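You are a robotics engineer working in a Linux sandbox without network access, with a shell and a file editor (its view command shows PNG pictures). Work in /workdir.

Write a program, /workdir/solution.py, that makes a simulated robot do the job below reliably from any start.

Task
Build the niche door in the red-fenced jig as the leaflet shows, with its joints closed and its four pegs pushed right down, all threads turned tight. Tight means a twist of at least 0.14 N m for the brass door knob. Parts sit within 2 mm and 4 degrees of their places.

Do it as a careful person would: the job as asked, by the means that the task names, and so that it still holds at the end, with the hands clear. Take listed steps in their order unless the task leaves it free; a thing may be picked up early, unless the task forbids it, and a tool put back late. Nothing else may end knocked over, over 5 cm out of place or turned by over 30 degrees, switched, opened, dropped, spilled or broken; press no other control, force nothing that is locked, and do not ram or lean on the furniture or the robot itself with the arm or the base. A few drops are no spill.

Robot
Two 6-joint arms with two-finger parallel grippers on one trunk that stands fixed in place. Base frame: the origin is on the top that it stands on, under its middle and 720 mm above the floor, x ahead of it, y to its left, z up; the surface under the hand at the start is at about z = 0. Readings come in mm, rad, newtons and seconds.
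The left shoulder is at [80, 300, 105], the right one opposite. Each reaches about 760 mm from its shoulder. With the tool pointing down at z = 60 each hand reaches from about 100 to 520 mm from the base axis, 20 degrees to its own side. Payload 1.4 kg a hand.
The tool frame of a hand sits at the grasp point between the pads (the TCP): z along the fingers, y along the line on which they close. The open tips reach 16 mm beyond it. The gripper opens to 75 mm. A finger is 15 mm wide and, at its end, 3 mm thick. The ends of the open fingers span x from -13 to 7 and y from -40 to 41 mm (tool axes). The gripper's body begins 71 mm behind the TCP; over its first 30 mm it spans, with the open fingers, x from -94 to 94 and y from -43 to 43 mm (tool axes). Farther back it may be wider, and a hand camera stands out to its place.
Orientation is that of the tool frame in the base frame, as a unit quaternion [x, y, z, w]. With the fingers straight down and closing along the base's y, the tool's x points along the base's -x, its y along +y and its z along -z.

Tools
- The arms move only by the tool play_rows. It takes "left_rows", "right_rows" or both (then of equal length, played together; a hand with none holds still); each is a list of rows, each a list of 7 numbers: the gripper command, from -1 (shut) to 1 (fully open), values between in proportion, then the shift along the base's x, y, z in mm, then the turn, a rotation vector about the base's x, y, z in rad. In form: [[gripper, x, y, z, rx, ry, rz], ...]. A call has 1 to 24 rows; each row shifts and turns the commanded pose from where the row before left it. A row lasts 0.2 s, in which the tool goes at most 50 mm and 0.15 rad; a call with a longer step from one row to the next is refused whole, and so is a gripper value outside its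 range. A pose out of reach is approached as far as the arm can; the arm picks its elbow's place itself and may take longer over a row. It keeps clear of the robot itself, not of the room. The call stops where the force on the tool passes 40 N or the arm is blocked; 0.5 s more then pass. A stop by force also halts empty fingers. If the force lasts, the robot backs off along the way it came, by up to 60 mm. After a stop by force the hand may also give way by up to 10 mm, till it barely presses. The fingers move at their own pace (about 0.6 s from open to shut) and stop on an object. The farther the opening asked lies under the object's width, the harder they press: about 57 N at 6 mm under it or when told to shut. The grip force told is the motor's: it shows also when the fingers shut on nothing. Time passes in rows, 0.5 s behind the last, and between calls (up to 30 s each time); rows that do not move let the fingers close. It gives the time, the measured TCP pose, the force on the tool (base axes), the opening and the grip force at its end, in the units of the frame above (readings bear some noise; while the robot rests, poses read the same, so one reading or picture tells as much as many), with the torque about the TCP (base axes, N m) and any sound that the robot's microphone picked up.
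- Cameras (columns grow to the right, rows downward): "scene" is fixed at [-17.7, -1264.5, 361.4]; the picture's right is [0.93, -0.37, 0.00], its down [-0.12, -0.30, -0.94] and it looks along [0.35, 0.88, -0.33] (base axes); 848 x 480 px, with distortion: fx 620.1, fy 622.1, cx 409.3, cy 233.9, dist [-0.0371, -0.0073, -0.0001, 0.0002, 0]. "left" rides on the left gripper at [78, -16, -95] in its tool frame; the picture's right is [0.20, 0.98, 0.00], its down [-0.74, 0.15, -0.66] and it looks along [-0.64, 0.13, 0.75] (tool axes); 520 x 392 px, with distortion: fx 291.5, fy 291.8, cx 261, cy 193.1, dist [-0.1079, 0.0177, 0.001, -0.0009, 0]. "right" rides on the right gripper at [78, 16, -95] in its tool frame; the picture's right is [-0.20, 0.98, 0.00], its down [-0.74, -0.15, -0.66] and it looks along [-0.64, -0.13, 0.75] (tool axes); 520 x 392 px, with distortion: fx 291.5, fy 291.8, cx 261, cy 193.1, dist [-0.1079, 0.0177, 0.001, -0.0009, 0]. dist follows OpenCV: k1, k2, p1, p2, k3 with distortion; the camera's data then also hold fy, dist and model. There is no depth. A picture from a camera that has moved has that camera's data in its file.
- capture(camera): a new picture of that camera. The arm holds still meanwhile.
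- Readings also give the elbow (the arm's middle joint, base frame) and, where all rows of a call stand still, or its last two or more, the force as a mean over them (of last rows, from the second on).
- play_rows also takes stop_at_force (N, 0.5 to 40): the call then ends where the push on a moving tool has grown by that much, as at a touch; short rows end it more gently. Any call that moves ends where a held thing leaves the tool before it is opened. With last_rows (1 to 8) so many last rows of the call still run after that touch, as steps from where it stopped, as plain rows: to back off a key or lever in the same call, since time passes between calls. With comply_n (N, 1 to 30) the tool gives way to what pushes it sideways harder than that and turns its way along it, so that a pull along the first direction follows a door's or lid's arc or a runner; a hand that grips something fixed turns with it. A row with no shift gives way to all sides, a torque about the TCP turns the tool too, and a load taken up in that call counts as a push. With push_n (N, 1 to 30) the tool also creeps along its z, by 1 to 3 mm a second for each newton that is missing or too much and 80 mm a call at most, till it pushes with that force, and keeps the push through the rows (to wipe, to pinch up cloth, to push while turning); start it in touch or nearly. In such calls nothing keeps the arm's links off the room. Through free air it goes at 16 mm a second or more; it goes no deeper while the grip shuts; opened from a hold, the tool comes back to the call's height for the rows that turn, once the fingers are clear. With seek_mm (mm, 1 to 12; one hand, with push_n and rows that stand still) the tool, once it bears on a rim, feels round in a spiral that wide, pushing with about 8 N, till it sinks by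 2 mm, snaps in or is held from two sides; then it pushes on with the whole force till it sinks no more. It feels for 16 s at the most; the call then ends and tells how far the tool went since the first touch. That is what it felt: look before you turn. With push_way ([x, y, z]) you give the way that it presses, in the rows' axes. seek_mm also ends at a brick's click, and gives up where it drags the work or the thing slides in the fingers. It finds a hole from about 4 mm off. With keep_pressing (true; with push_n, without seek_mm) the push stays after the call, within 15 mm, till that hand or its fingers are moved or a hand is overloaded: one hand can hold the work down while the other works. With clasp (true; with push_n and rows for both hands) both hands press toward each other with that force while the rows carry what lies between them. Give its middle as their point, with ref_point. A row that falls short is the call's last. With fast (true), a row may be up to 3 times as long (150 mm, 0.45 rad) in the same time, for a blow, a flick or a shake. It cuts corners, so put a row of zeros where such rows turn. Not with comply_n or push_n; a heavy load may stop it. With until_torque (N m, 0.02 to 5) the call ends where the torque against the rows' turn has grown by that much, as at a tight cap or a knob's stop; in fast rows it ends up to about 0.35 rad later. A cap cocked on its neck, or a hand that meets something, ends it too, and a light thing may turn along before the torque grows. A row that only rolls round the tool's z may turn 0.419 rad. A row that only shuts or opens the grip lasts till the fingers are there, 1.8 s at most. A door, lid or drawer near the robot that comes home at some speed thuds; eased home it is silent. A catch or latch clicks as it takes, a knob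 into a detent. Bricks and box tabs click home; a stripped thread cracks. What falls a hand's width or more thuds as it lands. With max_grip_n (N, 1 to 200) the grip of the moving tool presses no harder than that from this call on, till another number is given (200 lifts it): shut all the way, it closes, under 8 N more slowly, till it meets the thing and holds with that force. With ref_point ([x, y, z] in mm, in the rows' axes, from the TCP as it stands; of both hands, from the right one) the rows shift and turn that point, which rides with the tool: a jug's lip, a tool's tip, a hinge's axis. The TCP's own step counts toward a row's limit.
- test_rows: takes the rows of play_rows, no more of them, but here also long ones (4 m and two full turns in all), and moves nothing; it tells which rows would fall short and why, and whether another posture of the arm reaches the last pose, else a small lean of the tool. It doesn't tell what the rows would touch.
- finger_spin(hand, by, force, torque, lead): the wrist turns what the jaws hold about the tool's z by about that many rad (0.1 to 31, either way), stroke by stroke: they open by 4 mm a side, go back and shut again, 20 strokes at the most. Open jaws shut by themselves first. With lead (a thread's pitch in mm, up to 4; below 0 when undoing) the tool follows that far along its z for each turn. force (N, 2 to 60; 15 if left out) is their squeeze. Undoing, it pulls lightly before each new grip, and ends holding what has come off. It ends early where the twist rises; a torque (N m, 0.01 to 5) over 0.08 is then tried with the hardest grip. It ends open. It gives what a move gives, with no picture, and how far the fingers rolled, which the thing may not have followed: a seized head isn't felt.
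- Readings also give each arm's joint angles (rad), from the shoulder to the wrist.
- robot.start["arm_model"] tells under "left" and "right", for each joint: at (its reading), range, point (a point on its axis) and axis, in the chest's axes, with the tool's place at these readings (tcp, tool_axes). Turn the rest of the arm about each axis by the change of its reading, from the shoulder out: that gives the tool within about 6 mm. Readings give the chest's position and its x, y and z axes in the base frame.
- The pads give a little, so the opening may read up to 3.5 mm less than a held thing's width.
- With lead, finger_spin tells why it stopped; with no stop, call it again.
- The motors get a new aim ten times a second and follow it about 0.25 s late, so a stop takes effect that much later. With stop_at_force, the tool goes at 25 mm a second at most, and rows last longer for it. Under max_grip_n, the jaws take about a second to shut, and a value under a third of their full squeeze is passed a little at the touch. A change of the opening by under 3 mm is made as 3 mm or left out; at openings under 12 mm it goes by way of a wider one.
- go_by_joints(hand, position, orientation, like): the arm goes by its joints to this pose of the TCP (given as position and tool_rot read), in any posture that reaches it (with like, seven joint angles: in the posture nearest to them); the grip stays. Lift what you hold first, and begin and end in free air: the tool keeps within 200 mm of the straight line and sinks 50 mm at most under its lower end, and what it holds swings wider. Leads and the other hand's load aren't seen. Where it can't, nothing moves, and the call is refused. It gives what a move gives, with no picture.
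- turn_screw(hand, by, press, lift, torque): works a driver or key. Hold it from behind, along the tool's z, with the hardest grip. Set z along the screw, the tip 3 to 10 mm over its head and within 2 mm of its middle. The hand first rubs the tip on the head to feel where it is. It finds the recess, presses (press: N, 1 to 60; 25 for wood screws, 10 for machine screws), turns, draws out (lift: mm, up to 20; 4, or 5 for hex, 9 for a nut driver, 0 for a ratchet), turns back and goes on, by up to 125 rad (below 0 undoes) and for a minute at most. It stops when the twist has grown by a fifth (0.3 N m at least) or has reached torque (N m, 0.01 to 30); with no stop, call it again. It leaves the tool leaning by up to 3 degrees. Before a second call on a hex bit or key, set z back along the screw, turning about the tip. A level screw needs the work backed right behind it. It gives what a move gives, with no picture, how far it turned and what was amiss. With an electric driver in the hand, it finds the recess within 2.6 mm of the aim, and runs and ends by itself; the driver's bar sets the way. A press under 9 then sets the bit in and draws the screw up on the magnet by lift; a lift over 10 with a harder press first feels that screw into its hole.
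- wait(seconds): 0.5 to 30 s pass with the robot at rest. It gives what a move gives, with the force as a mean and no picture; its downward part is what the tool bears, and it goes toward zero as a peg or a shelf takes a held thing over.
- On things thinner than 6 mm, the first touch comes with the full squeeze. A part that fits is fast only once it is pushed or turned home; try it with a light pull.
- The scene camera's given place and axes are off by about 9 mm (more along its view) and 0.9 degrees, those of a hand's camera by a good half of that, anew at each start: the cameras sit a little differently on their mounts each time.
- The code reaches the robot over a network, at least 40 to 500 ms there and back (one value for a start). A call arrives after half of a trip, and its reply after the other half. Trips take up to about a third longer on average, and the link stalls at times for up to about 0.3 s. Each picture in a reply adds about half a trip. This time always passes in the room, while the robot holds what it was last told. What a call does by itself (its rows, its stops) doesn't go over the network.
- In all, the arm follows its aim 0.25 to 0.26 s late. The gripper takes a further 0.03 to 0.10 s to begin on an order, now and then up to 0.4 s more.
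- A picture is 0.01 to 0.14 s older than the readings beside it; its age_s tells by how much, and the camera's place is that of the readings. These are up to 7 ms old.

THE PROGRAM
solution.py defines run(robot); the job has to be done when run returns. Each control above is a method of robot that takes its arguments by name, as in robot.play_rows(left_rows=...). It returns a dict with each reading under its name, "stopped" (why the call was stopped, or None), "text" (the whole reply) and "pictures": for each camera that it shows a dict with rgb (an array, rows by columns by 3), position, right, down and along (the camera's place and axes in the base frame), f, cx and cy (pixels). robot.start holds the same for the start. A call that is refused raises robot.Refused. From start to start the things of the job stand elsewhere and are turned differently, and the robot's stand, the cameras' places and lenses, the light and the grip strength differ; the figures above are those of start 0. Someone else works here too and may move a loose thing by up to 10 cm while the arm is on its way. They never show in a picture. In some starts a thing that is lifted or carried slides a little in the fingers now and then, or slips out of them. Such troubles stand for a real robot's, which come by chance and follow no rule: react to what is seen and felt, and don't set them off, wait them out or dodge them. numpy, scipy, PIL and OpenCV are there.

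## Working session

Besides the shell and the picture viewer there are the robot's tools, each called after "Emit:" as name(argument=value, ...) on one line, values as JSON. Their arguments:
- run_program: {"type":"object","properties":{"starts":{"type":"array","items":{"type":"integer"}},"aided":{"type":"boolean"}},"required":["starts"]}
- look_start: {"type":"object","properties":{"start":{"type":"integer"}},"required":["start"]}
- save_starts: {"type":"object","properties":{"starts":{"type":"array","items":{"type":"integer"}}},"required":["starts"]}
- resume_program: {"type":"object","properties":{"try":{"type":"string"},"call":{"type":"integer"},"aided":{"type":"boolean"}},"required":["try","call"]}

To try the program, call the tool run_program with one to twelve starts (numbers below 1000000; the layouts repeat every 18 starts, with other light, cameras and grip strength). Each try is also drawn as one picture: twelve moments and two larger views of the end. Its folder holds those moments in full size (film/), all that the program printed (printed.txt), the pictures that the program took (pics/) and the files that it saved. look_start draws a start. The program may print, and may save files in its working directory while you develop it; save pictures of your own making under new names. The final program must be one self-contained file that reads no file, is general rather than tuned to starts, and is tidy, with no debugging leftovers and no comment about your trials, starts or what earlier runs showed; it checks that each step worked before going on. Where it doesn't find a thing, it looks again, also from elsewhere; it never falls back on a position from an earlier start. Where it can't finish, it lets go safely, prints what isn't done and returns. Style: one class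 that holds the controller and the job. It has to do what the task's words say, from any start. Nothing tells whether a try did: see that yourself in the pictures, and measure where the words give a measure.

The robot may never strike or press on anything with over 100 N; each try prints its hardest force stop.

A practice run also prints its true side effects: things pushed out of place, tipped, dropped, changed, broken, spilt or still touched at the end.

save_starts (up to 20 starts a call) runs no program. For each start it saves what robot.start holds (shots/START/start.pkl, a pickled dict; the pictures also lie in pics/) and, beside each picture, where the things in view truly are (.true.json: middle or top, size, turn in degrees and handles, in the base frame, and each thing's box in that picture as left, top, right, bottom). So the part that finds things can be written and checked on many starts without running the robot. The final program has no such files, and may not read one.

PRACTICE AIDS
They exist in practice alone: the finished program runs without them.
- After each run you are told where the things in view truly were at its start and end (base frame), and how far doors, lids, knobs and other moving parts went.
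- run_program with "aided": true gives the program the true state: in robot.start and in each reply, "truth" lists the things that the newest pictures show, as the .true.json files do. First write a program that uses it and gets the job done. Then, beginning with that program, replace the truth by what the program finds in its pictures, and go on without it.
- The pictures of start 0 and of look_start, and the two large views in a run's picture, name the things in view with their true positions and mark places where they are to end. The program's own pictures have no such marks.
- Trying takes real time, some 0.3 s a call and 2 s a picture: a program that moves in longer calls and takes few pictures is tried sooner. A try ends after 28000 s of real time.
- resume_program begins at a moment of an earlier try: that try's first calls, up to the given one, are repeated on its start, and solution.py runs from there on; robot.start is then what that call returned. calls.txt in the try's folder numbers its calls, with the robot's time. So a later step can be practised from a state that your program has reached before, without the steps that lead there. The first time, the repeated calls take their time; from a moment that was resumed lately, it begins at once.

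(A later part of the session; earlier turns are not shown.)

Emit:
run_program(starts=[39,42,44,50,37,51], aided=true)

```text
start 39: the program ran to its end; ended at 2936 s after 1332 calls; force stops 0; side effects: none; picture: runs/041_start39/film.png
truly, at the start (base frame, mm): studded door stile middle [276.0, -418.0, 15.0], turned -93.0 degrees; door rail middle [354.0, -502.0, 10.0], turned -2.0 degrees; door rail middle [224.0, -613.0, 10.0], turned -4.0 degrees; beadboard slat middle [237.0, 65.0, 8.0], turned -95.0 degrees; beadboard slat middle [212.0, 207.0, 8.0], turned 137.0 degrees; beadboard slat middle [436.0, 256.0, 8.0], turned 103.0 degrees; walnut peg middle [465.0, 179.0, 18.0], turned 77.0 degrees; walnut peg middle [379.0, 152.0, 18.0], turned -87.0 degrees; walnut peg middle [411.0, 107.0, 18.0], turned -24.0 degrees; walnut peg middle [512.0, 51.0, 18.0], turned 135.0 degrees; brass door knob middle [407.0, -649.0, 14.0], turned -68.0 degrees; grooved door stile middle [340.0, -67.0, 22.0], turned -90.0 degrees
truly, at the end (base frame, mm): studded door stile middle [339.0, -262.0, 27.0], turned -90.0 degrees; door rail middle [237.0, -164.0, 22.0], turned -90.0 degrees; door rail middle [442.0, -164.0, 22.0], turned 90.0 degrees; beadboard slat middle [339.0, -211.0, 20.0], turned -90.0 degrees; beadboard slat middle [339.0, -112.0, 20.0], turned -90.0 degrees; beadboard slat middle [339.0, -162.0, 20.0], turned -90.0 degrees; walnut peg middle [442.0, -74.0, 32.0], turned -15.0 degrees; walnut peg middle [443.0, -255.0, 32.0], turned -15.0 degrees; walnut peg middle [236.0, -255.0, 32.0], turned -105.0 degrees; walnut peg middle [235.0, -73.0, 32.0], turned 61.0 degrees; brass door knob middle [339.0, -262.0, 45.0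], turned -163.0 degrees; grooved door stile middle [339.0, -67.0, 22.0], turned -90.0 degrees
Trying again: DROP rail w0.0 [381.0, -471.0, 19.0] yaw 10.0 tilt 27.
search rail [ 397. -437.   49.]
found [ 382. -469.    8.   27.   -0.   10.]
Trying again: DROP rail w0.0 [440.0, -305.0, 23.0] yaw 73.0 tilt 0.
search rail [ 446. -299.   58.]
found [ 443. -307.   12.   -0.    0.   73.]
hold rail True [ 0.5  0.1  3.7  0.  -1.2  0.4]
Trying again: DROP slat w0.0 [288.0, 25.0, 8.0] yaw -87.0 tilt 0.
search slat [313. -37.  50.]
found [291.  24.   0.  -0.  -0.   3.]
Trying again: the right arm was stopped: stopped in row 12 (right hand): the held thing left the tool; the commanded pose is now the measured one.
search slat [305. 105.  72.]
found [ 280.  134.    0.   -0.   -0. -123.]
Trying again: DROP studded stile w0.0 [303.0, -389.0, 15.0] yaw -92.0 tilt 0.
search studded stile [ 317. -360.   45.]
found [ 303. -390.    0.   -0.   -0.   -3.]
Trying again: the right arm was stopped: stopped in row 4 (right hand): the held thing left the tool; the commanded pose is now the measured one.
search studded stile [ 326. -403.   51.]
found [ 306. -386.    0.   -0.    0.    2.]
Trying again: the right arm was stopped: stopped in row 9 (right hand): the held thing left the tool; the commanded pose is now the measured one.
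search studded stile [ 340. -307.   38.]
found [ 346. -326.   12.    0.    0.   -3.]
Trying again: DROP peg w0.0 [512.0, 51.0, 18.0] yaw 135.0 tilt 0.
search peg [445. -75.  49.]
found [466. -47.  24. 176.  90.  -3.]
search peg [383. 150.   0.]
found [364. 185.   5.  -9.  90. -68.]
Trying again: DROP peg w0.0 [452.0, -51.0, 49.0] yaw 30.0 tilt 0.
search peg [444. -74.  56.]
found [454. -54.  32.  -0.  -0.  47.]
search peg [466. -47.  24.]
found [ 397.  146.    5.   17.   90. -155.]
search peg [364. 151.   5.]
found [ 333.  169.    5. -178.   90.  151.]
Trying again: the left arm was stopped: out of reach.
Trying again: the left arm was stopped: out of reach.
Trying again: the left arm was stopped: out of reach.
Trying again: the right arm was stopped: stopped in row 1 (right hand): the held thing left the tool; the commanded pose is now the measured one.
search knob [ 407. -651.   28.]
found [ 406. -651.   -0.    0.   -0.  148.]
Trying again: DROP knob w0.0 [371.0, -315.0, 25.0] yaw 40.0 tilt 71.
search knob [ 342. -265.   65.]
found [ 365. -305.   22.    0.   74.  -58.]
tight [ 0.24 -0.03  0.23  0.32  0.44  0.81] idle 0.04 strokes 9
The door is built.

start 42: the program ran to its end; ended at 593 s after 223 calls; force stops 0; side effects: none; picture: runs/041_start42/film.png
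truly, at the start (base frame, mm): studded door stile middle [450.0, -155.0, 15.0], turned -89.0 degrees; door rail middle [237.0, -245.0, 10.0], turned 2.0 degrees; door rail middle [322.0, -412.0, 10.0], turned 111.0 degrees; beadboard slat middle [439.0, 553.0, 8.0], turned -165.0 degrees; beadboard slat middle [279.0, 308.0, 8.0], turned -112.0 degrees; beadboard slat middle [255.0, 529.0, 8.0], turned 20.0 degrees; walnut peg middle [489.0, 349.0, 18.0], turned -150.0 degrees; walnut peg middle [492.0, 391.0, 18.0], turned 131.0 degrees; walnut peg middle [440.0, 345.0, 24.0], turned -90.0 degrees; walnut peg middle [395.0, 243.0, 18.0], turned -17.0 degrees; brass door knob middle [385.0, -240.0, 14.0], turned -127.0 degrees; grooved door stile middle [340.0, 183.0, 22.0], turned -90.0 degrees; leaflet middle [630.0, 184.0, 133.0], turned -94.0 degrees
truly, at the end (base frame, mm): studded door stile middle [450.0, -155.0, 15.0], turned -89.0 degrees; door rail middle [190.0, -165.0, 10.0], turned 130.0 degrees; door rail middle [444.0, 86.0, 22.0], turned 90.0 degrees; beadboard slat middle [439.0, 553.0, 8.0], turned -165.0 degrees; beadboard slat middle [279.0, 308.0, 8.0], turned -112.0 degrees; beadboard slat middle [255.0, 529.0, 8.0], turned 20.0 degrees; walnut peg middle [489.0, 349.0, 18.0], turned -150.0 degrees; walnut peg middle [492.0, 391.0, 18.0], turned 131.0 degrees; walnut peg middle [440.0, 345.0, 24.0], turned -90.0 degrees; walnut peg middle [395.0, 243.0, 18.0], turned -17.0 degrees; brass door knob middle [385.0, -240.0, 14.0], turned -127.0 degrees; grooved door stile middle [341.0, 183.0, 22.0], turned -90.0 degrees
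Trying again: DROP rail w0.0 [331.0, -388.0, 10.0] yaw 130.0 tilt 0.
search rail [ 336. -374.   50.]
found [ 328. -388.   -0.   -0.    0.  130.]
Trying again: DROP rail w0.0 [190.0, -165.0, 10.0] yaw 130.0 tilt 0.
search rail [ 187. -162.  184.]
Trying again: the left arm was stopped: out of reach.
search rail [ 187. -162.  184.]
Trying again: the left arm was stopped: out of reach.
search rail [ 187. -162.  184.]
Trying again: the left arm was stopped: out of reach.
search rail [ 187. -162.  184.]
Trying again: the left arm was stopped: out of reach.
search rail [ 187. -162.  184.]
Trying again: the left arm was stopped: out of reach.
search rail [ 187. -162.  184.]
Trying again: the left arm was stopped: out of reach.
Giving up: the step 'rail 2' keeps failing.
Not done: rail 2, slat 1, slat 2, slat 3, studded stile, peg 1, peg 2, peg 3, peg 4, knob, door against the back fence.

start 44: the program ran to its end; ended at 2811 s after 1134 calls; force stops 0; side effects: none; picture: runs/041_start44/film.png
truly, at the start (base frame, mm): studded door stile middle [284.0, -138.0, 15.0], turned -101.0 degrees; door rail middle [535.0, -303.0, 10.0], turned -33.0 degrees; door rail middle [232.0, -314.0, 10.0], turned -177.0 degrees; beadboard slat middle [237.0, 336.0, 8.0], turned -102.0 degrees; beadboard slat middle [331.0, 488.0, 8.0], turned -76.0 degrees; beadboard slat middle [329.0, 597.0, 8.0], turned -101.0 degrees; walnut peg middle [563.0, 498.0, 18.0], turned 139.0 degrees; walnut peg middle [464.0, 411.0, 18.0], turned -175.0 degrees; walnut peg middle [530.0, 412.0, 18.0], turned -61.0 degrees; walnut peg middle [402.0, 307.0, 18.0], turned -71.0 degrees; brass door knob middle [461.0, -163.0, 14.0], turned -19.0 degrees; grooved door stile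 middle [340.0, 233.0, 22.0], turned -90.0 degrees; leaflet middle [588.0, 91.0, 133.0], turned -91.0 degrees
truly, at the end (base frame, mm): studded door stile middle [340.0, 38.0, 27.0], turned -90.0 degrees; door rail middle [442.0, 136.0, 22.0], turned 90.0 degrees; door rail middle [237.0, 136.0, 22.0], turned -90.0 degrees; beadboard slat middle [340.0, 188.0, 20.0], turned -90.0 degrees; beadboard slat middle [340.0, 138.0, 20.0], turned -90.0 degrees; beadboard slat middle [340.0, 88.0, 20.0], turned -90.0 degrees; walnut peg middle [236.0, 227.0, 32.0], turned 153.0 degrees; walnut peg middle [444.0, 45.0, 32.0], turned -105.0 degrees; walnut peg middle [443.0, 226.0, 32.0], turned -45.0 degrees; walnut peg middle [237.0, 45.0, 32.0], turned -1.0 degrees; brass door knob middle [340.0, 38.0, 45.0], turned 124.0 degrees; grooved door stile middle [339.0, 233.0, 22.0], turned -90.0 degrees; leaflet middle [588.0, 91.0, 133.0], turned -91.0 degrees
Trying again: DROP rail w0.0 [420.0, 103.0, 25.0] yaw 68.0 tilt 3.
search rail [450.  94.  33.]
found [426. 104.  15.  -0.  -3.  68.]
Trying again: DROP rail w0.0 [338.0, -160.0, 29.0] yaw -120.0 tilt 0.
search rail [ 338. -110.  178.]
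found [ 343. -159.   19.    0.   -0. -120.]
Trying again: DROP slat w0.0 [338.0, 189.0, 38.0] yaw -95.0 tilt 5.
search slat [352. 133.  53.]
found [343. 190.  30.   4.   2.  -5.]
Trying again: DROP studded stile w4.6 [341.0, -9.0, 27.0] yaw -92.0 tilt 0.
search studded stile [346.  -7.  30.]
found [345.  -8.  12.   0.  -0.  -3.]
search studded stile [345.  -8.  12.]
found [345.  -8.  12.  -0.   0.  -3.]
Trying again: DROP peg w0.0 [440.0, 247.0, 36.0] yaw -146.0 tilt 90.
search peg [449. 226.  53.]
found [435. 263.  36. 178.  90. 120.]
Trying again: DROP peg w0.0 [414.0, 226.0, 36.0] yaw 40.0 tilt 90.
search peg [450. 242.  60.]
found [407. 239.  36. 179.  90. 128.]
search peg [454. 232.  36.]
found [ 212.  749.    5.  178.   90. -160.]
Trying again: the right arm was stopped: stopped in row 4 (right hand): the held thing left the tool; the commanded pose is now the measured one.
search knob [ 449. -158.   52.]
found [ 422. -191.   28.  180.    0.   30.]
search knob [ 422. -191.   28.]
found [ 422. -191.   28. -180.   -0. -169.]
Trying again: DROP knob w0.0 [455.0, -105.0, 14.0] yaw -81.0 tilt 180.
search knob [ 416. -199.   84.]
found [ 459. -104.   28.  180.   -0. -150.]
search knob [ 459. -104.   28.]
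found [ 460. -104.   28. -180.    0.  177.]
search knob [ 360. -113.   18.]
found [ 368. -109.   10.   -0.   74. -114.]
Trying again: the right arm was stopped: stopped in row 4 (right hand): the held thing left the tool; the commanded pose is now the measured one.
search knob [ 353. -105.   66.]
found [ 363. -192.   10.    0.   74.  109.]
tight [0.36 0.03 0.15 0.31 0.49 0.6 ] idle 0.04 strokes 9
The door is built.

start 50: the program ran to its end; ended at 6069 s after 2138 calls; force stops 0; side effects: none; picture: runs/041_start50/film.png
truly, at the start (base frame, mm): studded door stile middle [592.0, -640.0, 15.0], turned -58.0 degrees; door rail middle [296.0, -534.0, 10.0], turned -6.0 degrees; door rail middle [149.0, -655.0, 10.0], turned 9.0 degrees; beadboard slat middle [288.0, 52.0, 8.0], turned -93.0 degrees; beadboard slat middle [530.0, 160.0, 8.0], turned -177.0 degrees; beadboard slat middle [223.0, 228.0, 8.0], turned 81.0 degrees; walnut peg middle [440.0, 175.0, 24.0], turned -90.0 degrees; walnut peg middle [440.0, 135.0, 24.0], turned -90.0 degrees; walnut peg middle [494.0, 9.0, 18.0], turned 78.0 degrees; walnut peg middle [373.0, -1.0, 18.0], turned -12.0 degrees; brass door knob middle [506.0, -512.0, 14.0], turned -107.0 degrees; grooved door stile middle [340.0, -67.0, 22.0], turned -90.0 degrees
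truly, at the end (base frame, mm): studded door stile middle [339.0, -262.0, 27.0], turned -90.0 degrees; door rail middle [442.0, -164.0, 22.0], turned 90.0 degrees; door rail middle [237.0, -164.0, 22.0], turned -90.0 degrees; beadboard slat middle [340.0, -112.0, 20.0], turned -90.0 degrees; beadboard slat middle [339.0, -211.0, 20.0], turned -90.0 degrees; beadboard slat middle [340.0, -162.0, 20.0], turned -90.0 degrees; walnut peg middle [237.0, -73.0, 32.0], turned -89.0 degrees; walnut peg middle [478.0, 11.0, 5.0], turned -2.0 degrees; walnut peg middle [393.0, -9.0, 5.0], turned -93.0 degrees; brass door knob middle [506.0, -512.0, 14.0], turned -107.0 degrees
11.   5.]
found [374. -11.   5. 180.  90. 177.]
search peg [374. -11.   5.]
found [ 410.  -13.    5.   10.   90. -174.]
search peg [410. -13.   5.]
found [ 374.  -11.    5. -171.   90. -174.]
search peg [374. -11.   5.]
found [ 410.  -12.    5.    4.   90. -179.]
search peg [410. -13.   5.]
found [410. -13.   5.   3.  90. 180.]
search peg [410. -13.   5.]
found [ 374.  -11.    5. -172.   90. -175.]
search peg [374. -11.   5.]
found [ 374.  -11.    5. -178.   90.  180.]
search peg [374. -11.   5.]
found [ 374.  -11.    5. -176.   90. -179.]
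Trying again: no peg could be taken.
search peg [374. -11.   5.]
found [ 410.  -13.    5.    6.   90. -176.]
search peg [410. -13.   5.]
found [ 410.  -13.    5.    5.   90. -178.]
search peg [410. -13.   5.]
found [ 374.  -11.    5. -176.   90. -179.]
search peg [374. -11.   5.]
found [ 374.  -11.    5. -179.   90.  178.]
search peg [374. -11.   5.]
found [ 410.  -13.    5.   13.   90. -170.]
search peg [410. -13.   5.]
found [ 374.  -11.    5. -171.   90. -175.]
search peg [374. -11.   5.]
found [374. -11.   5. 179.  90. 176.]
search peg [374. -11.   5.]
found [ 374.  -11.    5. -180.   90.  178.]
Trying again: no peg could be taken.
search peg [374. -11.   5.]
found [ 410.  -13.    5.   22.   90. -161.]
search peg [410. -13.   5.]
found [ 374.  -11.    5. -180.   90.  177.]
search peg [374. -11.   5.]
found [ 410.  -13.    5.   32.   90. -151.]
search peg [410. -13.   5.]
found [410. -13.   5.   3.  90. 180.]
search peg [410. -13.   5.]
found [ 374.  -11.    5. -170.   90. -173.]
search peg [374. -11.   5.]
found [ 410.  -13.    5.   12.   90. -171.]
search peg [410. -13.   5.]
found [ 374.  -11.    5. -172.   90. -175.]
search peg [374. -11.   5.]
found [ 410.  -12.    5.   21.   90. -162.]
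Trying again: no peg could be taken.
search peg [410. -13.   5.]
found [ 374.  -11.    5. -177.   90.  180.]
search peg [374. -11.   5.]
found [ 410.  -13.    5.   11.   90. -172.]
search peg [410. -13.   5.]
found [ 374.  -11.    5. -179.   90.  178.]
search peg [374. -11.   5.]
found [ 410.  -13.    5.    3.   90. -180.]
search peg [410. -13.   5.]
found [ 374.  -11.    5. -177.   90.  180.]
search peg [374. -11.   5.]
found [ 410.  -13.    5.   14.   90. -169.]
search peg [410. -13.   5.]
found [410. -13.   5.   2.  90. 179.]
search peg [410. -13.   5.]
found [410. -13.   5.   2.  90. 178.]
Trying again: no peg could be taken.
Giving up: the step 'peg 3' keeps failing.
Not done: peg 3, peg 4, knob, door against the back fence.

start 37: the program ran to its end; ended at 1824 s after 952 calls; force stops 0; side effects: none; picture: runs/041_start37/film.png
truly, at the start (base frame, mm): studded door stile middle [228.0, -526.0, 15.0], turned -88.0 degrees; door rail middle [238.0, -805.0, 10.0], turned 177.0 degrees; door rail middle [341.0, -691.0, 10.0], turned -25.0 degrees; beadboard slat middle [203.0, -74.0, 8.0], turned 89.0 degrees; beadboard slat middle [206.0, 8.0, 8.0], turned -83.0 degrees; beadboard slat middle [329.0, 160.0, 8.0], turned 6.0 degrees; walnut peg middle [502.0, 151.0, 18.0], turned -124.0 degrees; walnut peg middle [543.0, 18.0, 18.0], turned -115.0 degrees; walnut peg middle [495.0, -24.0, 18.0], turned -19.0 degrees; walnut peg middle [384.0, -14.0, 18.0], turned -79.0 degrees; brass door knob middle [457.0, -536.0, 14.0], turned 179.0 degrees; grooved door stile middle [340.0, -167.0, 22.0], turned -90.0 degrees; leaflet middle [617.0, -303.0, 133.0], turned -86.0 degrees
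truly, at the end (base frame, mm): studded door stile middle [340.0, -362.0, 27.0], turned -90.0 degrees; door rail middle [237.0, -264.0, 22.0], turned -90.0 degrees; door rail middle [442.0, -264.0, 22.0], turned 90.0 degrees; beadboard slat middle [339.0, -262.0, 20.0], turned -90.0 degrees; beadboard slat middle [339.0, -311.0, 20.0], turned -90.0 degrees; beadboard slat middle [340.0, -212.0, 20.0], turned -90.0 degrees; walnut peg middle [236.0, -174.0, 32.0], turned 163.0 degrees; walnut peg middle [443.0, -355.0, 32.0], turned -135.0 degrees; walnut peg middle [443.0, -174.0, 32.0], turned -16.0 degrees; walnut peg middle [236.0, -355.0, 32.0], turned 12.0 degrees; brass door knob middle [340.0, -362.0, 45.0], turned -123.0 degrees; grooved door stile middle [340.0, -167.0, 22.0], turned -90.0 degrees
Trying again: DROP rail w0.0 [369.0, -658.0, 10.0] yaw -8.0 tilt 0.
search rail [ 389. -642.   73.]
found [ 373. -655.   -0.   -0.    0.   -7.]
Trying again: DROP rail w0.0 [320.0, -431.0, 25.0] yaw -116.0 tilt 3.
search rail [ 297. -372.   44.]
found [ 324. -429.   15.    2.   -2. -116.]
Trying again: DROP slat w0.0 [261.0, -27.0, 16.0] yaw -91.0 tilt 23.
search slat [298. -81.  50.]
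found [263. -28.   9. -23.   0.  -0.]
hold slat True [ 3.4  0.3  2.1  0.9  0.  -0. ]
search slat [263. -28.   9.]
found [263. -27.   0.  -0.   0.   1.]
Trying again: DROP studded stile w0.0 [235.0, -527.0, 15.0] yaw -86.0 tilt 0.
search studded stile [ 274. -491.   53.]
found [ 239. -524.   -0.   -0.    0.    4.]
Trying again: DROP peg w0.0 [416.0, -84.0, 5.0] yaw 85.0 tilt 90.
search peg [ 445. -168.   51.]
found [436. -83.   5.  -5.  90. 170.]
Trying again: DROP peg w0.0 [455.0, -160.0, 49.0] yaw -20.0 tilt 0.
search peg [ 448. -172.   52.]
found [ 457. -157.   31.    0.    0.  -88.]
Trying again: DROP knob w0.0 [358.0, -503.0, 13.0] yaw 130.0 tilt 72.
search knob [ 435. -456.   54.]
found [ 348. -504.   10.   -0.   74.    9.]
Trying again: DROP knob w0.0 [459.0, -500.0, 13.0] yaw 8.0 tilt 71.
search knob [ 348. -484.   58.]
found [ 469. -484.   10.   -0.   74. -119.]
tight [0.25 0.26 0.21 0.27 0.4  0.59] idle 0.05 strokes 9
search knob [ 342. -360.   32.]
found [ 342. -360.   31.    0.   -0.  169.]
The door is built.

start 51: the program ran to its end; ended at 2031 s after 1001 calls; force stops 0; side effects: none; picture: runs/041_start51/film.png
truly, at the start (base frame, mm): studded door stile middle [308.0, -86.0, 15.0], turned -87.0 degrees; door rail middle [200.0, -181.0, 10.0], turned -2.0 degrees; door rail middle [327.0, -341.0, 10.0], turned 85.0 degrees; beadboard slat middle [226.0, 342.0, 8.0], turned -104.0 degrees; beadboard slat middle [295.0, 440.0, 8.0], turned -89.0 degrees; beadboard slat middle [371.0, 599.0, 8.0], turned -32.0 degrees; walnut peg middle [498.0, 548.0, 18.0], turned -107.0 degrees; walnut peg middle [344.0, 305.0, 18.0], turned -89.0 degrees; walnut peg middle [374.0, 324.0, 18.0], turned -58.0 degrees; brass door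 knob middle [479.0, -221.0, 14.0], turned 19.0 degrees; grooved door stile middle [340.0, 233.0, 22.0], turned -90.0 degrees; leaflet middle [624.0, 53.0, 133.0], turned -101.0 degrees
truly, at the end (base frame, mm): studded door stile middle [339.0, 38.0, 27.0], turned -90.0 degrees; door rail middle [237.0, 136.0, 22.0], turned -90.0 degrees; door rail middle [442.0, 136.0, 22.0], turned 90.0 degrees; beadboard slat middle [339.0, 88.0, 20.0], turned -90.0 degrees; beadboard slat middle [339.0, 188.0, 20.0], turned -90.0 degrees; beadboard slat middle [339.0, 138.0, 20.0], turned -90.0 degrees; walnut peg middle [236.0, 227.0, 32.0], turned -88.0 degrees; walnut peg middle [443.0, 226.0, 32.0], turned -75.0 degrees; walnut peg middle [236.0, 45.0, 32.0], turned -87.0 degrees; walnut peg middle [443.0, 45.0, 32.0], turned -46.0 degrees; brass door knob middle [339.0, 38.0, 45.0], turned -133.0 degrees; grooved door stile middle [339.0, 233.0, 22.0], turned -90.0 degrees; leaflet middle [624.0, 53.0, 133.0], turned -101.0 degrees
Trying again: DROP rail w0.0 [304.0, 54.0, 22.0] yaw 63.0 tilt 0.
search rail [308.  61.  32.]
found [308.  51.  12.  -0.   0.  63.]
Trying again: DROP rail w0.0 [254.0, 13.0, 23.0] yaw -61.0 tilt 0.
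search rail [258.  31.  70.]
found [258.  11.  12.   0.  -0. -61.]
Trying again: DROP slat w0.0 [380.0, 150.0, 33.0] yaw -97.0 tilt 9.
search slat [375.  88.  59.]
found [386. 146.  25.   1.  -9.  -8.]
Trying again: DROP studded stile w0.0 [340.0, -44.0, 27.0] yaw -89.0 tilt 0.
search studded stile [344. -42.  49.]
found [343. -47.  12.   0.  -0.   1.]
Trying again: DROP peg w0.0 [427.0, 250.0, 36.0] yaw 7.0 tilt 89.
search peg [448. 223.  53.]
found [ 435.  228.   36. -179.   90.  -81.]
Trying again: DROP peg w0.0 [429.0, 251.0, 36.0] yaw 13.0 tilt 89.
search peg [447. 224.  59.]
found [380. 114.  33. 165.  90. -47.]
hold peg True [ 0.9 -0.2  3.3  0.1  0.1 -0. ]
/workdir/dev/door.py:1335: UserWarning: Gimbal lock detected. Setting third angle to zero since it is not possible to uniquely determine all angles.
  plan = self.plan(parts, goals, upright)
Trying again: DROP knob w0.0 [287.0, -143.0, 13.0] yaw -37.0 tilt 71.
search knob [277. -43.  46.]
found [ 288. -159.   10.   -0.   74.   90.]
Trying again: DROP knob w0.0 [390.0, -102.0, 13.0] yaw 2.0 tilt 71.
search knob [ 269. -101.   58.]
found [393. -93.  10.  -0.  74. -94.]
tight [ 0.26 -0.04  0.19  0.3   0.42  0.61] idle 0.04 strokes 9
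The door is built.
```

```bash
cd /workdir; tail -32 runs/041_start42/log.txt | cut -c1-260 | head -16; echo; grep -n "out of reach" runs/041_start39/log.txt | cut -c1-330; echo; grep -n "checkpoint peg\|^plan peg\|DROP" runs/041_start50/log.txt | cut -c1-200 | head -24
```

```text
#198 t486.7 l n14 g-0.97 d[-152.01   66.58  -15.25   -4.58    1.92   39.79]  -> [100.2 506.8 134.2] F[-0.1  0.2  0.1] w0.0 
#199 t493.8 r n24 g0.73 d[160.1  166.77 128.81 -21.55  -0.54  98.62]  -> [ 256.1 -348.2  260. ] F[0.3 0.1 0.3] w64.7 
#200 t498.9 r n23 g0.73 d[-105.18  224.6    -3.28    0.17  -11.    109.81]  -> [ 148.1 -124.   258.4] F[-0.2 -0.2 -0.3] w64.7 
      weak [('rail', 89, 0.09)]
#201 look r dtool [ 0.38 -0.2   0.06  0.02 -0.01 -0.12] [('jig', 267, 0.97), ('groo', 402, 0.98), ('rail', 40, 0.75), ('slat', 174, 0.68), ('slat', 277, 0.86), ('slat', 277, 0.9), ('peg', 31, 0.59), ('peg', 31, 0.94), ('peg', 34, 0.97), ('peg', 35, 0.97)]
search rail [ 187. -162.  184.]
#202 t507.3 r n24 g0.73 d[ 113.12 -236.29  -70.39   -3.23   18.73 -114.18]  -> [ 260.6 -359.3  187.2] F[-0.3 -0.2 -1. ] w64.7 
#203 t511.8 r n20 g0.73 d[-166.61 -154.15  -55.33    6.93    8.31  -95.35]  -> [  96.7 -514.   132.8] F[ 0.1 -1.3  0.8] w64.7 
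#204 t517.2 l n24 g-0.97 d[ 255.9  -207.69    4.56    4.34  -11.92  -90.47]  -> [353.5 298.  138.1] F[-0.9  0.  -0.6] w0.0 
#205 t522.0 l n21 g-0.97 d[-162.65 -339.24    8.58   -8.28   -9.4   -78.93]  -> [190.5 -38.8 147.7] F[-0.9  0.6  0.3] w0.0 
#207 t525.1 l n17 g-0.97 d[-121.95  -49.44  -22.6    -5.25  -12.16   59.44]  -> [109.8 -68.  130.3] F[ 1.   1.7 -0.2] w0.0 
Trying again: the left arm was stopped: out of reach.
checkpoint rail2_6 call 207
#208 t529.6 l n19 g-0.97 d[162.9  192.47  49.93   2.43   9.22  17.61]  -> [271.5 122.9 180.4] F[ 2.  -2.   1.5] w0.0 
#209 look l dtool [-0.27 -0.39  0.02  0.01  0.03 -0.1 ] [('jig', 253, 0.98), ('groo', 133, 1.0), ('stud', 388, 0.96), ('knob', 42, 1.0), ('leaf', 56, 1.0), ('rail', 300, 0.9), ('slat', 89, 0.96), ('peg', 36, 0.97), ('peg', 26, 0.96)]
plan rail [ 186.7  -161.83  183.91  130.25] right cost 9.7 goal None rest [ 170.   -143.46    0.    150.  ] take [ 52.92   2.53  28.42  -9.57 -19.74   3.26] 0.7 s

1818:Trying again: the left arm was stopped: out of reach.
1822:Trying again: the left arm was stopped: out of reach.
1826:Trying again: the left arm was stopped: out of reach.

181:Trying again: DROP rail w0.0 [323.0, -512.0, 10.0] yaw 3.0 tilt 0.
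263:Trying again: DROP rail w0.0 [285.0, -301.0, 22.0] yaw -161.0 tilt 0.
350:Trying again: DROP slat w0.0 [345.0, 14.0, 18.0] yaw -107.0 tilt 14.
1165:Trying again: DROP studded stile w0.0 [534.0, -602.0, 15.0] yaw -71.0 tilt 0.
1270:checkpoint peg1 call 633
1271:plan peg [371.86  -3.04   0.06  -8.48] right cost 1.6 goal 1 rest None take [ -2.48   0.    38.95   0.   -16.     0.  ] 0.1 s
1301:plan peg [492.81   6.09   0.09  -0.18] right cost 2.1 goal 0 rest None take [ -3.    -2.1   39.04  -0.   -24.    35.  ] 0.1 s
1315:Trying again: DROP peg w0.0 [478.0, 11.0, 5.0] yaw -2.0 tilt 90.
1316:checkpoint peg1_1 call 657
1351:plan peg [439.61 172.91   5.7    0.12] left cost 2.5 goal 20 rest None take [ -4.77   0.    38.79   0.   -32.     0.  ] 0.1 s
1365:Trying again: DROP peg w0.0 [438.0, -63.0, 36.0] yaw 135.0 tilt 90.
1366:checkpoint peg1_2 call 685
1395:plan peg [439.3  132.8    5.82   1.65] left cost 3.0 goal 21 rest None take [ -5.79   0.    38.22   0.   -40.     0.  ] 0.1 s
1448:checkpoint peg2 call 738
1531:plan peg [ 332.83   15.14    4.95 -145.8 ] right cost 9.1 goal None rest [170. -83.   5.   0.] take [-12.72   0.    15.67 180.   -75.   180.  ] 0.6 s
1552:plan peg [168.99 -85.87   4.99 -88.76] left cost 3.6 goal 15 rest None take [-11.26  -0.    35.58   0.    43.   180.  ] 0.1 s
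1606:checkpoint peg3 call 841
1943:checkpoint peg3_1 call 1017
2293:checkpoint peg3_2 call 1205
2629:checkpoint peg3_3 call 1393
2962:checkpoint peg3_4 call 1581
3304:checkpoint peg3_5 call 1765
3636:checkpoint peg3_6 call 1949
```

```bash
cd /workdir; sed -n 1606,1680p runs/041_start50/log.txt | cut -c1-230; echo; sed -n 1808,1832p runs/041_start39/log.txt | cut -c1-200; grep -n "DROP rail w0.0 \[190" -A22 runs/041_start42/log.txt | cut -c1-200
```

```text
checkpoint peg3 call 841
search peg [374. -11.   5.]
#842 t1993.6 l n7 g-0.97 d[84.81 58.6   2.46  0.89 -0.   30.72]  -> [294.4  43.3 165.3] F[-1.2  1.  -2.1] w0.0 
#844 t1998.3 l n17 g-0.97 d[ 82.49  69.71 -21.72 -14.83  -2.08 -58.97]  -> [376.2 113.  144.6] F[-0.8  0.3 -0.6] w0.0 
#846 t2004.3 l n24 g-0.97 d[-159.85  375.15   -9.88    9.78   22.22  123.55]  -> [218.5 488.4 134.3] F[ 0.7  0.8 -0.4] w0.0 
#847 t2006.9 l n9 g-0.97 d[-116.17   13.62   -2.19   -0.38    6.55   43.42]  -> [102.2 501.3 131.6] F[ 0.9 -0.8 -0.5] w0.0 
#848 t2012.8 r n24 g-0.97 d[258.22 211.01  17.92  -3.34  -8.88  94.56]  -> [ 361.2 -297.3  152.9] F[-0.3 -0.4  0.6] w0.0 
#849 t2016.0 r n12 g-0.97 d[-31.55 209.38  10.2    2.5   -4.87  45.23]  -> [327.2 -89.9 164.8] F[ 0.2  0.1 -0.4] w0.0 
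#850 look r dtool [ 0.1  -0.5  -0.06  0.07 -0.11 -0.16] [('jig', 337, 0.98), ('groo', 133, 1.0), ('leaf', 48, 1.0), ('rail', 87, 0.99), ('slat', 35, 0.89), ('slat', 206, 0.85), ('slat', 101, 0.96), ('peg', 13, 1.0), ('peg', 46, 1.
#843 look l dtool [-1.17 -0.66 -0.29  0.09  0.04 -0.11] [('jig', 403, 0.85), ('groo', 142, 0.96), ('stud', 144, 0.96), ('knob', 31, 0.74), ('leaf', 76, 0.97), ('rail', 98, 1.0), ('rail', 40, 1.0), ('slat', 271, 0.96), ('slat', 276
      weak [('slat', 216, 0.49), ('slat', 177, 0.49), ('slat', 221, 0.35)]
#845 look l dtool [-0.21 -0.35 -0.2   0.05  0.05 -0.05] [('jig', 505, 0.88), ('groo', 174, 0.98), ('stud', 135, 0.97), ('leaf', 108, 0.81), ('rail', 43, 0.95), ('rail', 53, 1.0), ('peg', 23, 0.7), ('peg', 19, 0.95), ('peg', 50, 1.
      weak [('peg', 36, 0.32)]
      weak [('peg', 36, 0.36)]
      weak [('peg', 35, 0.26)]
      weak [('peg', 19, 0.21)]
      weak [('peg', 42, 0.29)]
      weak [('peg', 41, 0.17)]
      weak [('peg', 50, 0.1)]
      weak [('peg', 43, 0.4)]
      weak [('slat', 216, 0.49), ('slat', 177, 0.48), ('slat', 221, 0.35)]
#845 look l dtool [-0.13 -0.27 -0.13  0.04  0.03 -0.04] [('jig', 488, 0.9), ('groo', 174, 0.98), ('stud', 135, 0.97), ('leaf', 108, 0.83), ('rail', 43, 0.95), ('rail', 53, 1.0), ('peg', 23, 0.7), ('peg', 19, 0.95), ('peg', 42, 0.9
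#850 look r dtool [ 0.07 -0.   -0.05  0.01 -0.   -0.  ] [('jig', 338, 0.97), ('groo', 133, 1.0), ('leaf', 48, 1.0), ('rail', 87, 0.99), ('slat', 35, 0.94), ('slat', 206, 0.85), ('slat', 110, 0.94), ('peg', 13, 1.0), ('peg', 27, 1.
#843 look l dtool [-0.49 -0.46 -0.14  0.03 -0.04 -0.03] [('jig', 393, 0.85), ('groo', 140, 0.99), ('stud', 144, 0.96), ('knob', 31, 0.74), ('leaf', 76, 0.97), ('rail', 98, 1.0), ('rail', 39, 1.0), ('slat', 271, 0.95), ('slat', 276
found [410. -12.   5.   0.  90. 177.]
#851 t2033.7 r n24 g-0.97 d[ -75.28 -376.66  -22.07   -2.07   10.14  -94.23]  -> [ 255.3 -463.6  141.5] F[ 0.4 -0.8  0.9] w0.0 
#852 t2036.8 r n12 g-0.97 d[-150.7   -42.47   -9.46    2.87    3.45  -45.02]  -> [ 102.9 -507.7  132.9] F[1.2 0.  0.2] w0.0 
#853 t2043.0 l n24 g0.49 d[ 328.63 -205.96  -48.46   -0.83  -17.67 -112.09]  -> [428.8 295.9  81.8] F[ 3.2 -0.4  0.5] w56.0 
#854 t2046.4 l n13 g0.49 d[ -33.9  -296.89  -29.58   -7.53   -9.23  -58.07]  -> [396.1  -1.7  55.6] F[ 1.5 -0.7  0.3] w56.0 
      weak [('slat', 193, 0.42), ('peg', 19, 0.42)]
#855 look l dtool [ 0.78  0.88  0.29 -0.01 -0.03  0.2 ] [('jig', 273, 0.74), ('groo', 115, 0.98), ('stud', 115, 0.97), ('knob', 18, 0.51), ('leaf', 25, 1.0), ('rail', 69, 1.0), ('rail', 88, 0.99), ('slat', 165, 0.52), ('slat', 99,
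#856 t2051.8 l n1 g0.49 d[-0.28 -0.83 -7.16  0.25  0.4  -0.43]  -> [395.3  -1.4  46.9] F[0.6 0.8 0.3] w56.0 
#857 t2053.1 l n3 g0.49 d[  0.49  -1.29 -24.47  -0.12  -0.18  -0.08]  -> [397.1  -2.8  24.4] F[0.2 0.4 0.3] w56.0 
      weak [('slat', 156, 0.48)]
#858 look l dtool [ 0.02  0.06  0.54 -0.02 -0.01  0.02] [('jig', 243, 0.72), ('groo', 81, 0.96), ('stud', 93, 0.88), ('leaf', 19, 1.0), ('rail', 67, 0.99), ('rail', 72, 1.0), ('slat', 89, 0.87), ('slat', 39, 0.51), ('peg', 51, 0.9
#859 t2055.5 l n1 g0.49 d[-1.29  0.13 -6.48 -0.08  0.   -0.07]  -> [396.7  -3.4  24. ] F[-1.3  1.1  6.1] w55.6 
#860 t2056.5 l n1 g0.49 d[ 0.88 -0.73  6.07 -0.   -0.   -0.  ]  -> [396.7  -3.3  24.4] F[0.1 1.  0.9] w56.0 
#861 t2057.9 l n3 g0.49 d[ 0.14  0.34 35.04 -0.   -0.    0.  ]  -> [395.9  -2.6  53. ] F[-0.7  0.3 -1.1] w56.0 
search peg [410. -13.   5.]
#862 t2061.9 l n14 g-0.97 d[-63.75  42.64 109.62  13.48   2.06  62.08]  -> [332.9  39.1 163.8] F[ 0.5  0.1 -0.3] w0.0 
#864 t2066.6 l n17 g-0.97 d[ 80.21  94.49 -43.23 -25.51  -6.02 -56.78]  -> [411.9 132.8 122. ] F[-0.4 -0.4 -0.5] w0.0 
#866 t2072.6 l n24 g-0.97 d[-232.15  370.52    7.92   12.95   35.36  134.32]  -> [180.9 504.3 130.1] F[1.6 1.1 1.1] w0.0 
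#867 t2074.6 l n6 g-0.97 d[-79.29  -0.93   2.56  -0.04   6.34  29.95]  -> [101.1 503.5 132.5] F[0.2 0.7 0.7] w0.0 
#868 t2080.2 r n24 g-0.97 d[266.44 199.19  18.44  -5.69  -5.47  70.16]  -> [ 368.8 -307.7  151.3] F[-1.7  0.  -1.3] w0.0 
#869 t2083.8 r n14 g-0.97 d[-39.99 251.82  12.37   2.09  -4.91  39.54]  -> [329.6 -57.3 161.7] F[-0.3 -1.   0.3] w0.0 
#870 look r dtool [-0.18  0.03 -0.11  0.07 -0.06 -0.03] [('jig', 267, 0.95), ('groo', 95, 1.0), ('leaf', 39, 1.0), ('rail', 72, 0.97), ('slat', 123, 0.98), ('slat', 179, 0.82), ('slat', 133, 0.98), ('peg', 19, 1.0), ('peg', 49, 1.
      weak [('rail', 73, 0.15)]
#863 look l dtool [ 0.18  0.47  0.19 -0.03  0.    0.05] [('jig', 378, 0.86), ('groo', 112, 0.98), ('stud', 120, 0.93), ('knob', 30, 0.77), ('leaf', 76, 0.99), ('slat', 220, 0.98), ('slat', 258, 0.95), ('slat', 271, 0.99), ('peg', 
      weak [('slat', 265, 0.41)]
#865 look l dtool [-0.08 -1.03 -0.09  0.04  0.1  -0.14] [('jig', 494, 0.78), ('groo', 180, 0.96), ('stud', 154, 0.99), ('leaf', 161, 0.79), ('rail', 26, 0.92), ('rail', 68, 1.0), ('slat', 195, 0.62), ('slat', 107, 0.71), ('peg', 2
      weak [('peg', 27, 0.37)]
      weak [('peg', 38, 0.37)]
      weak [('peg', 28, 0.21)]
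      weak [('peg', 18, 0.15)]
      weak [('peg', 40, 0.35)]
      weak [('peg', 28, 0.39)]
      weak [('peg', 28, 0.39)]
      weak [('peg', 15, 0.4)]
      weak [('peg', 29, 0.15)]
      weak [('rail', 73, 0.15)]
#863 look l dtool [ 0.18  0.47  0.18 -0.04 -0.02  0.06] [('jig', 368, 0.86), ('groo', 112, 0.98), ('stud', 120, 0.93), ('knob', 30, 0.77), ('leaf', 76, 0.99), ('slat', 220, 0.98), ('slat', 258, 0.95), ('slat', 271, 0.99), ('peg', 
      weak [('slat', 265, 0.41)]
#865 look l dtool [-0.05 -0.87 -0.18  0.03  0.07 -0.14] [('jig', 481, 0.8), ('groo', 180, 0.96), ('stud', 154, 0.99), ('leaf', 161, 0.79), ('rail', 26, 0.92), ('rail', 69, 1.0), ('slat', 194, 0.62), ('slat', 107, 0.71), ('peg', 24
#870 look r dtool [-0.03 -0.02  0.01  0.01 -0.01  0.  ] [('jig', 266, 0.98), ('groo', 95, 1.0), ('leaf', 39, 1.0), ('rail', 72, 0.97), ('slat', 123, 0.98), ('slat', 179, 0.82), ('slat', 133, 0.98), ('peg', 20, 1.0), ('peg', 29, 1.
found [410. -12.   5.   3.  90. 180.]
#871 t2102.1 r n24 g-0.97 d[ -50.81 -397.77  -19.01   -0.87    8.56  -70.23]  -> [ 278.7 -454.2  144.3] F[ 1.1 -1.1  0.6] w0.0 
#872 t2105.7 r n14 g-0.97 d[-177.2   -54.2    -9.33    4.35    1.86  -39.81]  -> [ 102.1 -509.7  134.9] F[-0.4 -0.1  0.5] w0.0 
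#873 t2111.8 l n24 g0.49 d[ 330.   -207.03  -49.17   -0.68  -17.79 -112.22]  -> [427.3 294.8  83.1] F[-1.6  0.3 -0.6] w56.4 
#874 t2115.2 l n13 g0.49 d[ -34.37 -297.78  -29.93   -7.56   -9.3   -58.13]  -> [394.7  -2.4  55.2] F[-2.   0.7  0.8] w56.4 
      weak [('knob', 18, 0.33), ('slat', 191, 0.44), ('peg', 20, 0.4)]
#875 look l dtool [ 1.09  1.24 -0.44 -0.09 -0.04  0.1 ] [('jig', 276, 0.75), ('groo', 115, 0.9), ('stud', 114, 0.99), ('leaf', 25, 1.0), ('rail', 70, 0.96), ('rail', 86, 1.0), ('slat', 164, 0.52), ('slat', 98, 0.9), ('peg', 51, 0.
#876 t2120.2 l n1 g0.49 d[ 0.46 -0.62 -6.38  0.22  0.3  -0.63]  -> [396.3  -2.2  48. ] F[-0.2 -0.6  0. ] w56.4 
#877 t2121.6 l n3 g0.49 d[ -1.17  -0.94 -25.26  -0.08  -0.19  -0.32]  -> [395.4  -2.2  25.5] F[0.  0.3 0.6] w56.4 
      weak [('slat', 39, 0.44), ('slat', 157, 0.48)]
#878 look l dtool [-0.45 -0.17  0.25  0.07 -0.05  0.01] [('jig', 257, 0.72), ('groo', 83, 0.96), ('stud', 99, 0.89), ('leaf', 20, 1.0), ('rail', 64, 0.98), ('rail', 69, 1.0), ('slat', 93, 0.81), ('peg', 51, 0.96), ('peg', 27, 0.96

#974 t2085.3 l n1 g-0.20 d[-1.31  0.24 -4.68 -0.07 -0.11  0.13]  -> [335.8 173.8   9.7] F[ 2.2 -0.9  0.8] w29.9 
#975 t2086.3 l n1 g-0.20 d[-0.97 -0.3  -0.8   0.03  0.05 -0.07]  -> [335.1 172.8   9.4] F[-0.4  0.1  3. ] w29.9 
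#976 t2087.2 l n1 g-0.20 d[-0.44  0.49 -0.57  0.1   0.27  0.13]  -> [335.1 172.8   9.4] F[-3.2  2.3  5.3] w29.9 
#977 t2088.4 l n1 g-1.00 d[0. 0. 0. 0. 0. 0.] {'max_grip_n': 200} -> [335.2 172.9   9. ] F[-0.6 -0.7  1.3] w7.8 
#978 t2089.6 l n2 g-1.00 d[ 0.16  0.28 20.06 -0.    0.   -0.  ]  -> [333.  174.   25.2] F[ 0.1  0.1 -1.2] w7.8 
#979 t2095.2 l n24 g-1.00 d[ -62.8  -126.07   60.09   62.59   -8.6   -76.04]  -> [268.9  47.   85.3] F[-0.4  0.8 -0.6] w7.8 
#980 t2099.8 l n19 g-1.00 d[-103.41 -105.8   -21.61   36.22  -16.51  -52.03]  -> [166.6 -59.1  66.2] F[-0.1  0.6  3.6] w7.8 
#981 look l dtool [ 0.97  1.1  -0.05  0.14 -0.04  0.04] [('jig', 297, 0.87), ('groo', 35, 0.97), ('rail', 101, 0.98), ('slat', 36, 0.94), ('slat', 21, 1.0), ('slat', 61, 1.0), ('peg', 6, 0.67), ('peg'
hold peg True [-0.2 -0.   0.   0.1  0.4  0. ]
#982 t2101.6 l n2 g-1.00 d[ -0.55   0.59 -13.12   0.12   0.44  -0.15]  -> [166.3 -60.2  65.7] F[ 0.4 -0.8  6.1] w7.8 
Trying again: the left arm was stopped: out of reach.
checkpoint peg4_1 call 982
#983 t2103.0 l n3 g-1.00 d[ 0.65  0.74 25.    0.    0.    0.  ]  -> [167.  -56.6  76.9] F[ 0.   0.5 -1.2] w7.8 
#984 t2104.7 l n9 g-1.00 d[  0.35  88.19 -15.37  -0.81   0.47  -0.22]  -> [166.4 -24.3  98.8] F[-0.4 -1.1 -0.6] w7.8 
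Trying again: the left arm was stopped: out of reach.
checkpoint peg4_2 call 984
#985 t2106.0 l n3 g-1.00 d[ 0.65  0.73 25.    0.    0.    0.  ]  -> [167.8 -18.6 122.2] F[ 0.9 -0.3 -0.3] w7.8 
#986 t2107.9 l n7 g-1.00 d[ -0.28  50.44 -60.68  -0.16   0.32  -0.21]  -> [173.7  10.9 104.7] F[ 1.4 -1.7  2.2] w7.8 
Trying again: the left arm was stopped: out of reach.
checkpoint peg4_3 call 986
#987 t2109.2 l n3 g-1.00 d[ 0.64  0.72 25.01  0.01  0.    0.  ]  -> [169.7  22.8 124.4] F[ 0.1 -0.4 -0.4] w7.8 
#988 t2114.9 l n24 g-1.00 d[ -9.65  84.67 -16.18 -20.84  23.38  92.2 ]  -> [157.6 105.6 111.9] F[-1.5  1.3  1.1] w7.8 
#989 t2120.5 l n24 g-1.00 d[  5.59 -60.43 -18.87   8.69  27.44 101.29]  -> [164.6  45.2  92.6] F[-1.7  0.4  0. ] w7.8 
#990 t2122.3 l n5 g-1.00 d[ 15.12  -9.98 -34.92   2.23   5.49  11.69]  -> [177.7  36.8  58.4] F[ 0.  -0.7  0.2] w7.8 
#991 look l dtool [-0.61 -0.75  0.13 -0.17 -0.08 -0.35] [('jig', 129, 0.68), ('groo', 42, 0.98)]
314:Trying again: DROP rail w0.0 [190.0, -165.0, 10.0] yaw 130.0 tilt 0.
315-checkpoint rail2_1 call 148
316-#149 t288.9 r n1 g-0.47 d[0. 0. 0. 0. 0. 0.] {'max_grip_n': 200} -> [ 168.6 -139.1  213.4] F[ 0.1 -1.1 -0.4] w20.0 
317-search rail [ 187. -162.  184.]
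318-#150 t294.4 r n24 g-0.47 d[  86.22 -217.18  -43.51    3.62    5.42 -108.9 ]  -> [ 256.1 -355.3  170.1] F[ 1.  -0.2 -0.3] w20.0 
319-#151 t299.4 r n22 g-0.47 d[-159.79 -158.28  -37.11    3.93   -1.33  -99.78]  -> [  95.7 -513.3  134.7] F[1.2 0.1 0.1] w20.0 
320-#152 t304.8 l n24 g-0.97 d[ 257.24 -203.85    4.05    4.19  -11.86  -90.39]  -> [354.4 301.2 137.1] F[-0.4  0.1  0.2] w0.0 
321-#153 t309.6 l n21 g-0.97 d[-161.42 -340.76    8.11   -8.34   -9.19  -78.89]  -> [191.8 -39.6 144.7] F[-0.2  0.2  0. ] w0.0 
322-#155 t312.7 l n17 g-0.97 d[-123.66  -49.17  -19.87   -5.3   -12.46   59.11]  -> [110.  -68.2 134.3] F[2.5 1.  1.1] w0.0 
323-Trying again: the left arm was stopped: out of reach.
324-checkpoint rail2_2 call 155
325-#156 t317.4 l n20 g-0.97 d[163.08 191.85  45.89   2.09  10.    17.41]  -> [269.7 121.3 177.9] F[ 0.2 -0.7  1. ] w0.0 
326-#157 look l dtool [ 0.18 -0.57 -0.15 -0.07 -0.06  0.  ] [('jig', 255, 0.98), ('groo', 135, 1.0), ('stud', 388, 0.97), ('knob', 46, 1.0), ('leaf', 53, 0.91), ('rail', 297, 0.87), ('slat', 87, 0.97)
327-plan rail [ 186.7  -161.83  183.91  130.25] right cost 9.7 goal None rest [ 170.   -143.46    0.    150.  ] take [ 52.92   2.53  28.42  -9.57 -19.74   3.26] 0.7 s
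328-#158 t323.9 l n24 g-0.97 d[-19.67 316.96 -29.01   0.9    8.97  69.94]  -> [250.8 437.2 147.3] F[-0.2 -0.6 -0.8] w0.0 
329-#159 t327.3 l n14 g-0.97 d[-151.99   67.04  -14.88   -4.46    2.12   39.64]  -> [ 99.  506.3 134.3] F[-0.5  0.5 -0.3] w0.0 
330-#160 t334.3 r n24 g0.73 d[159.51 166.36 120.66 -20.36  -0.91  98.96]  -> [ 255.5 -346.6  254.7] F[-0.4  0.2 -1. ] w64.7 
331-#161 t339.5 r n23 g0.73 d[-104.62  224.13    1.12    1.2   -11.69  109.9 ]  -> [ 151.5 -123.8  255.5] F[ 0.4 -0.4 -0.9] w64.7 
332-      weak [('rail', 88, 0.09)]
333-#162 look r dtool [ 0.23 -0.61  0.17 -0.03 -0.06 -0.01] [('jig', 270, 0.97), ('groo', 402, 0.98), ('rail', 50, 0.72), ('slat', 174, 0.68), ('slat', 277, 0.88), ('slat', 276, 0.89), ('peg', 32, 0.9
334-search rail [ 187. -162.  184.]
335-#163 t347.9 r n24 g0.73 d[ 109.65 -237.94  -68.83   -3.3    18.85 -114.04]  -> [ 260.  -360.8  188.5] F[-0.9 -0.3 -0.4] w64.7 
336-#164 t352.5 r n20 g0.73 d[-166.34 -152.55  -54.      6.71    8.44  -95.23]  -> [  96.1 -513.9  134. ] F[ 0.3 -0.5  0.2] w64.7 
```

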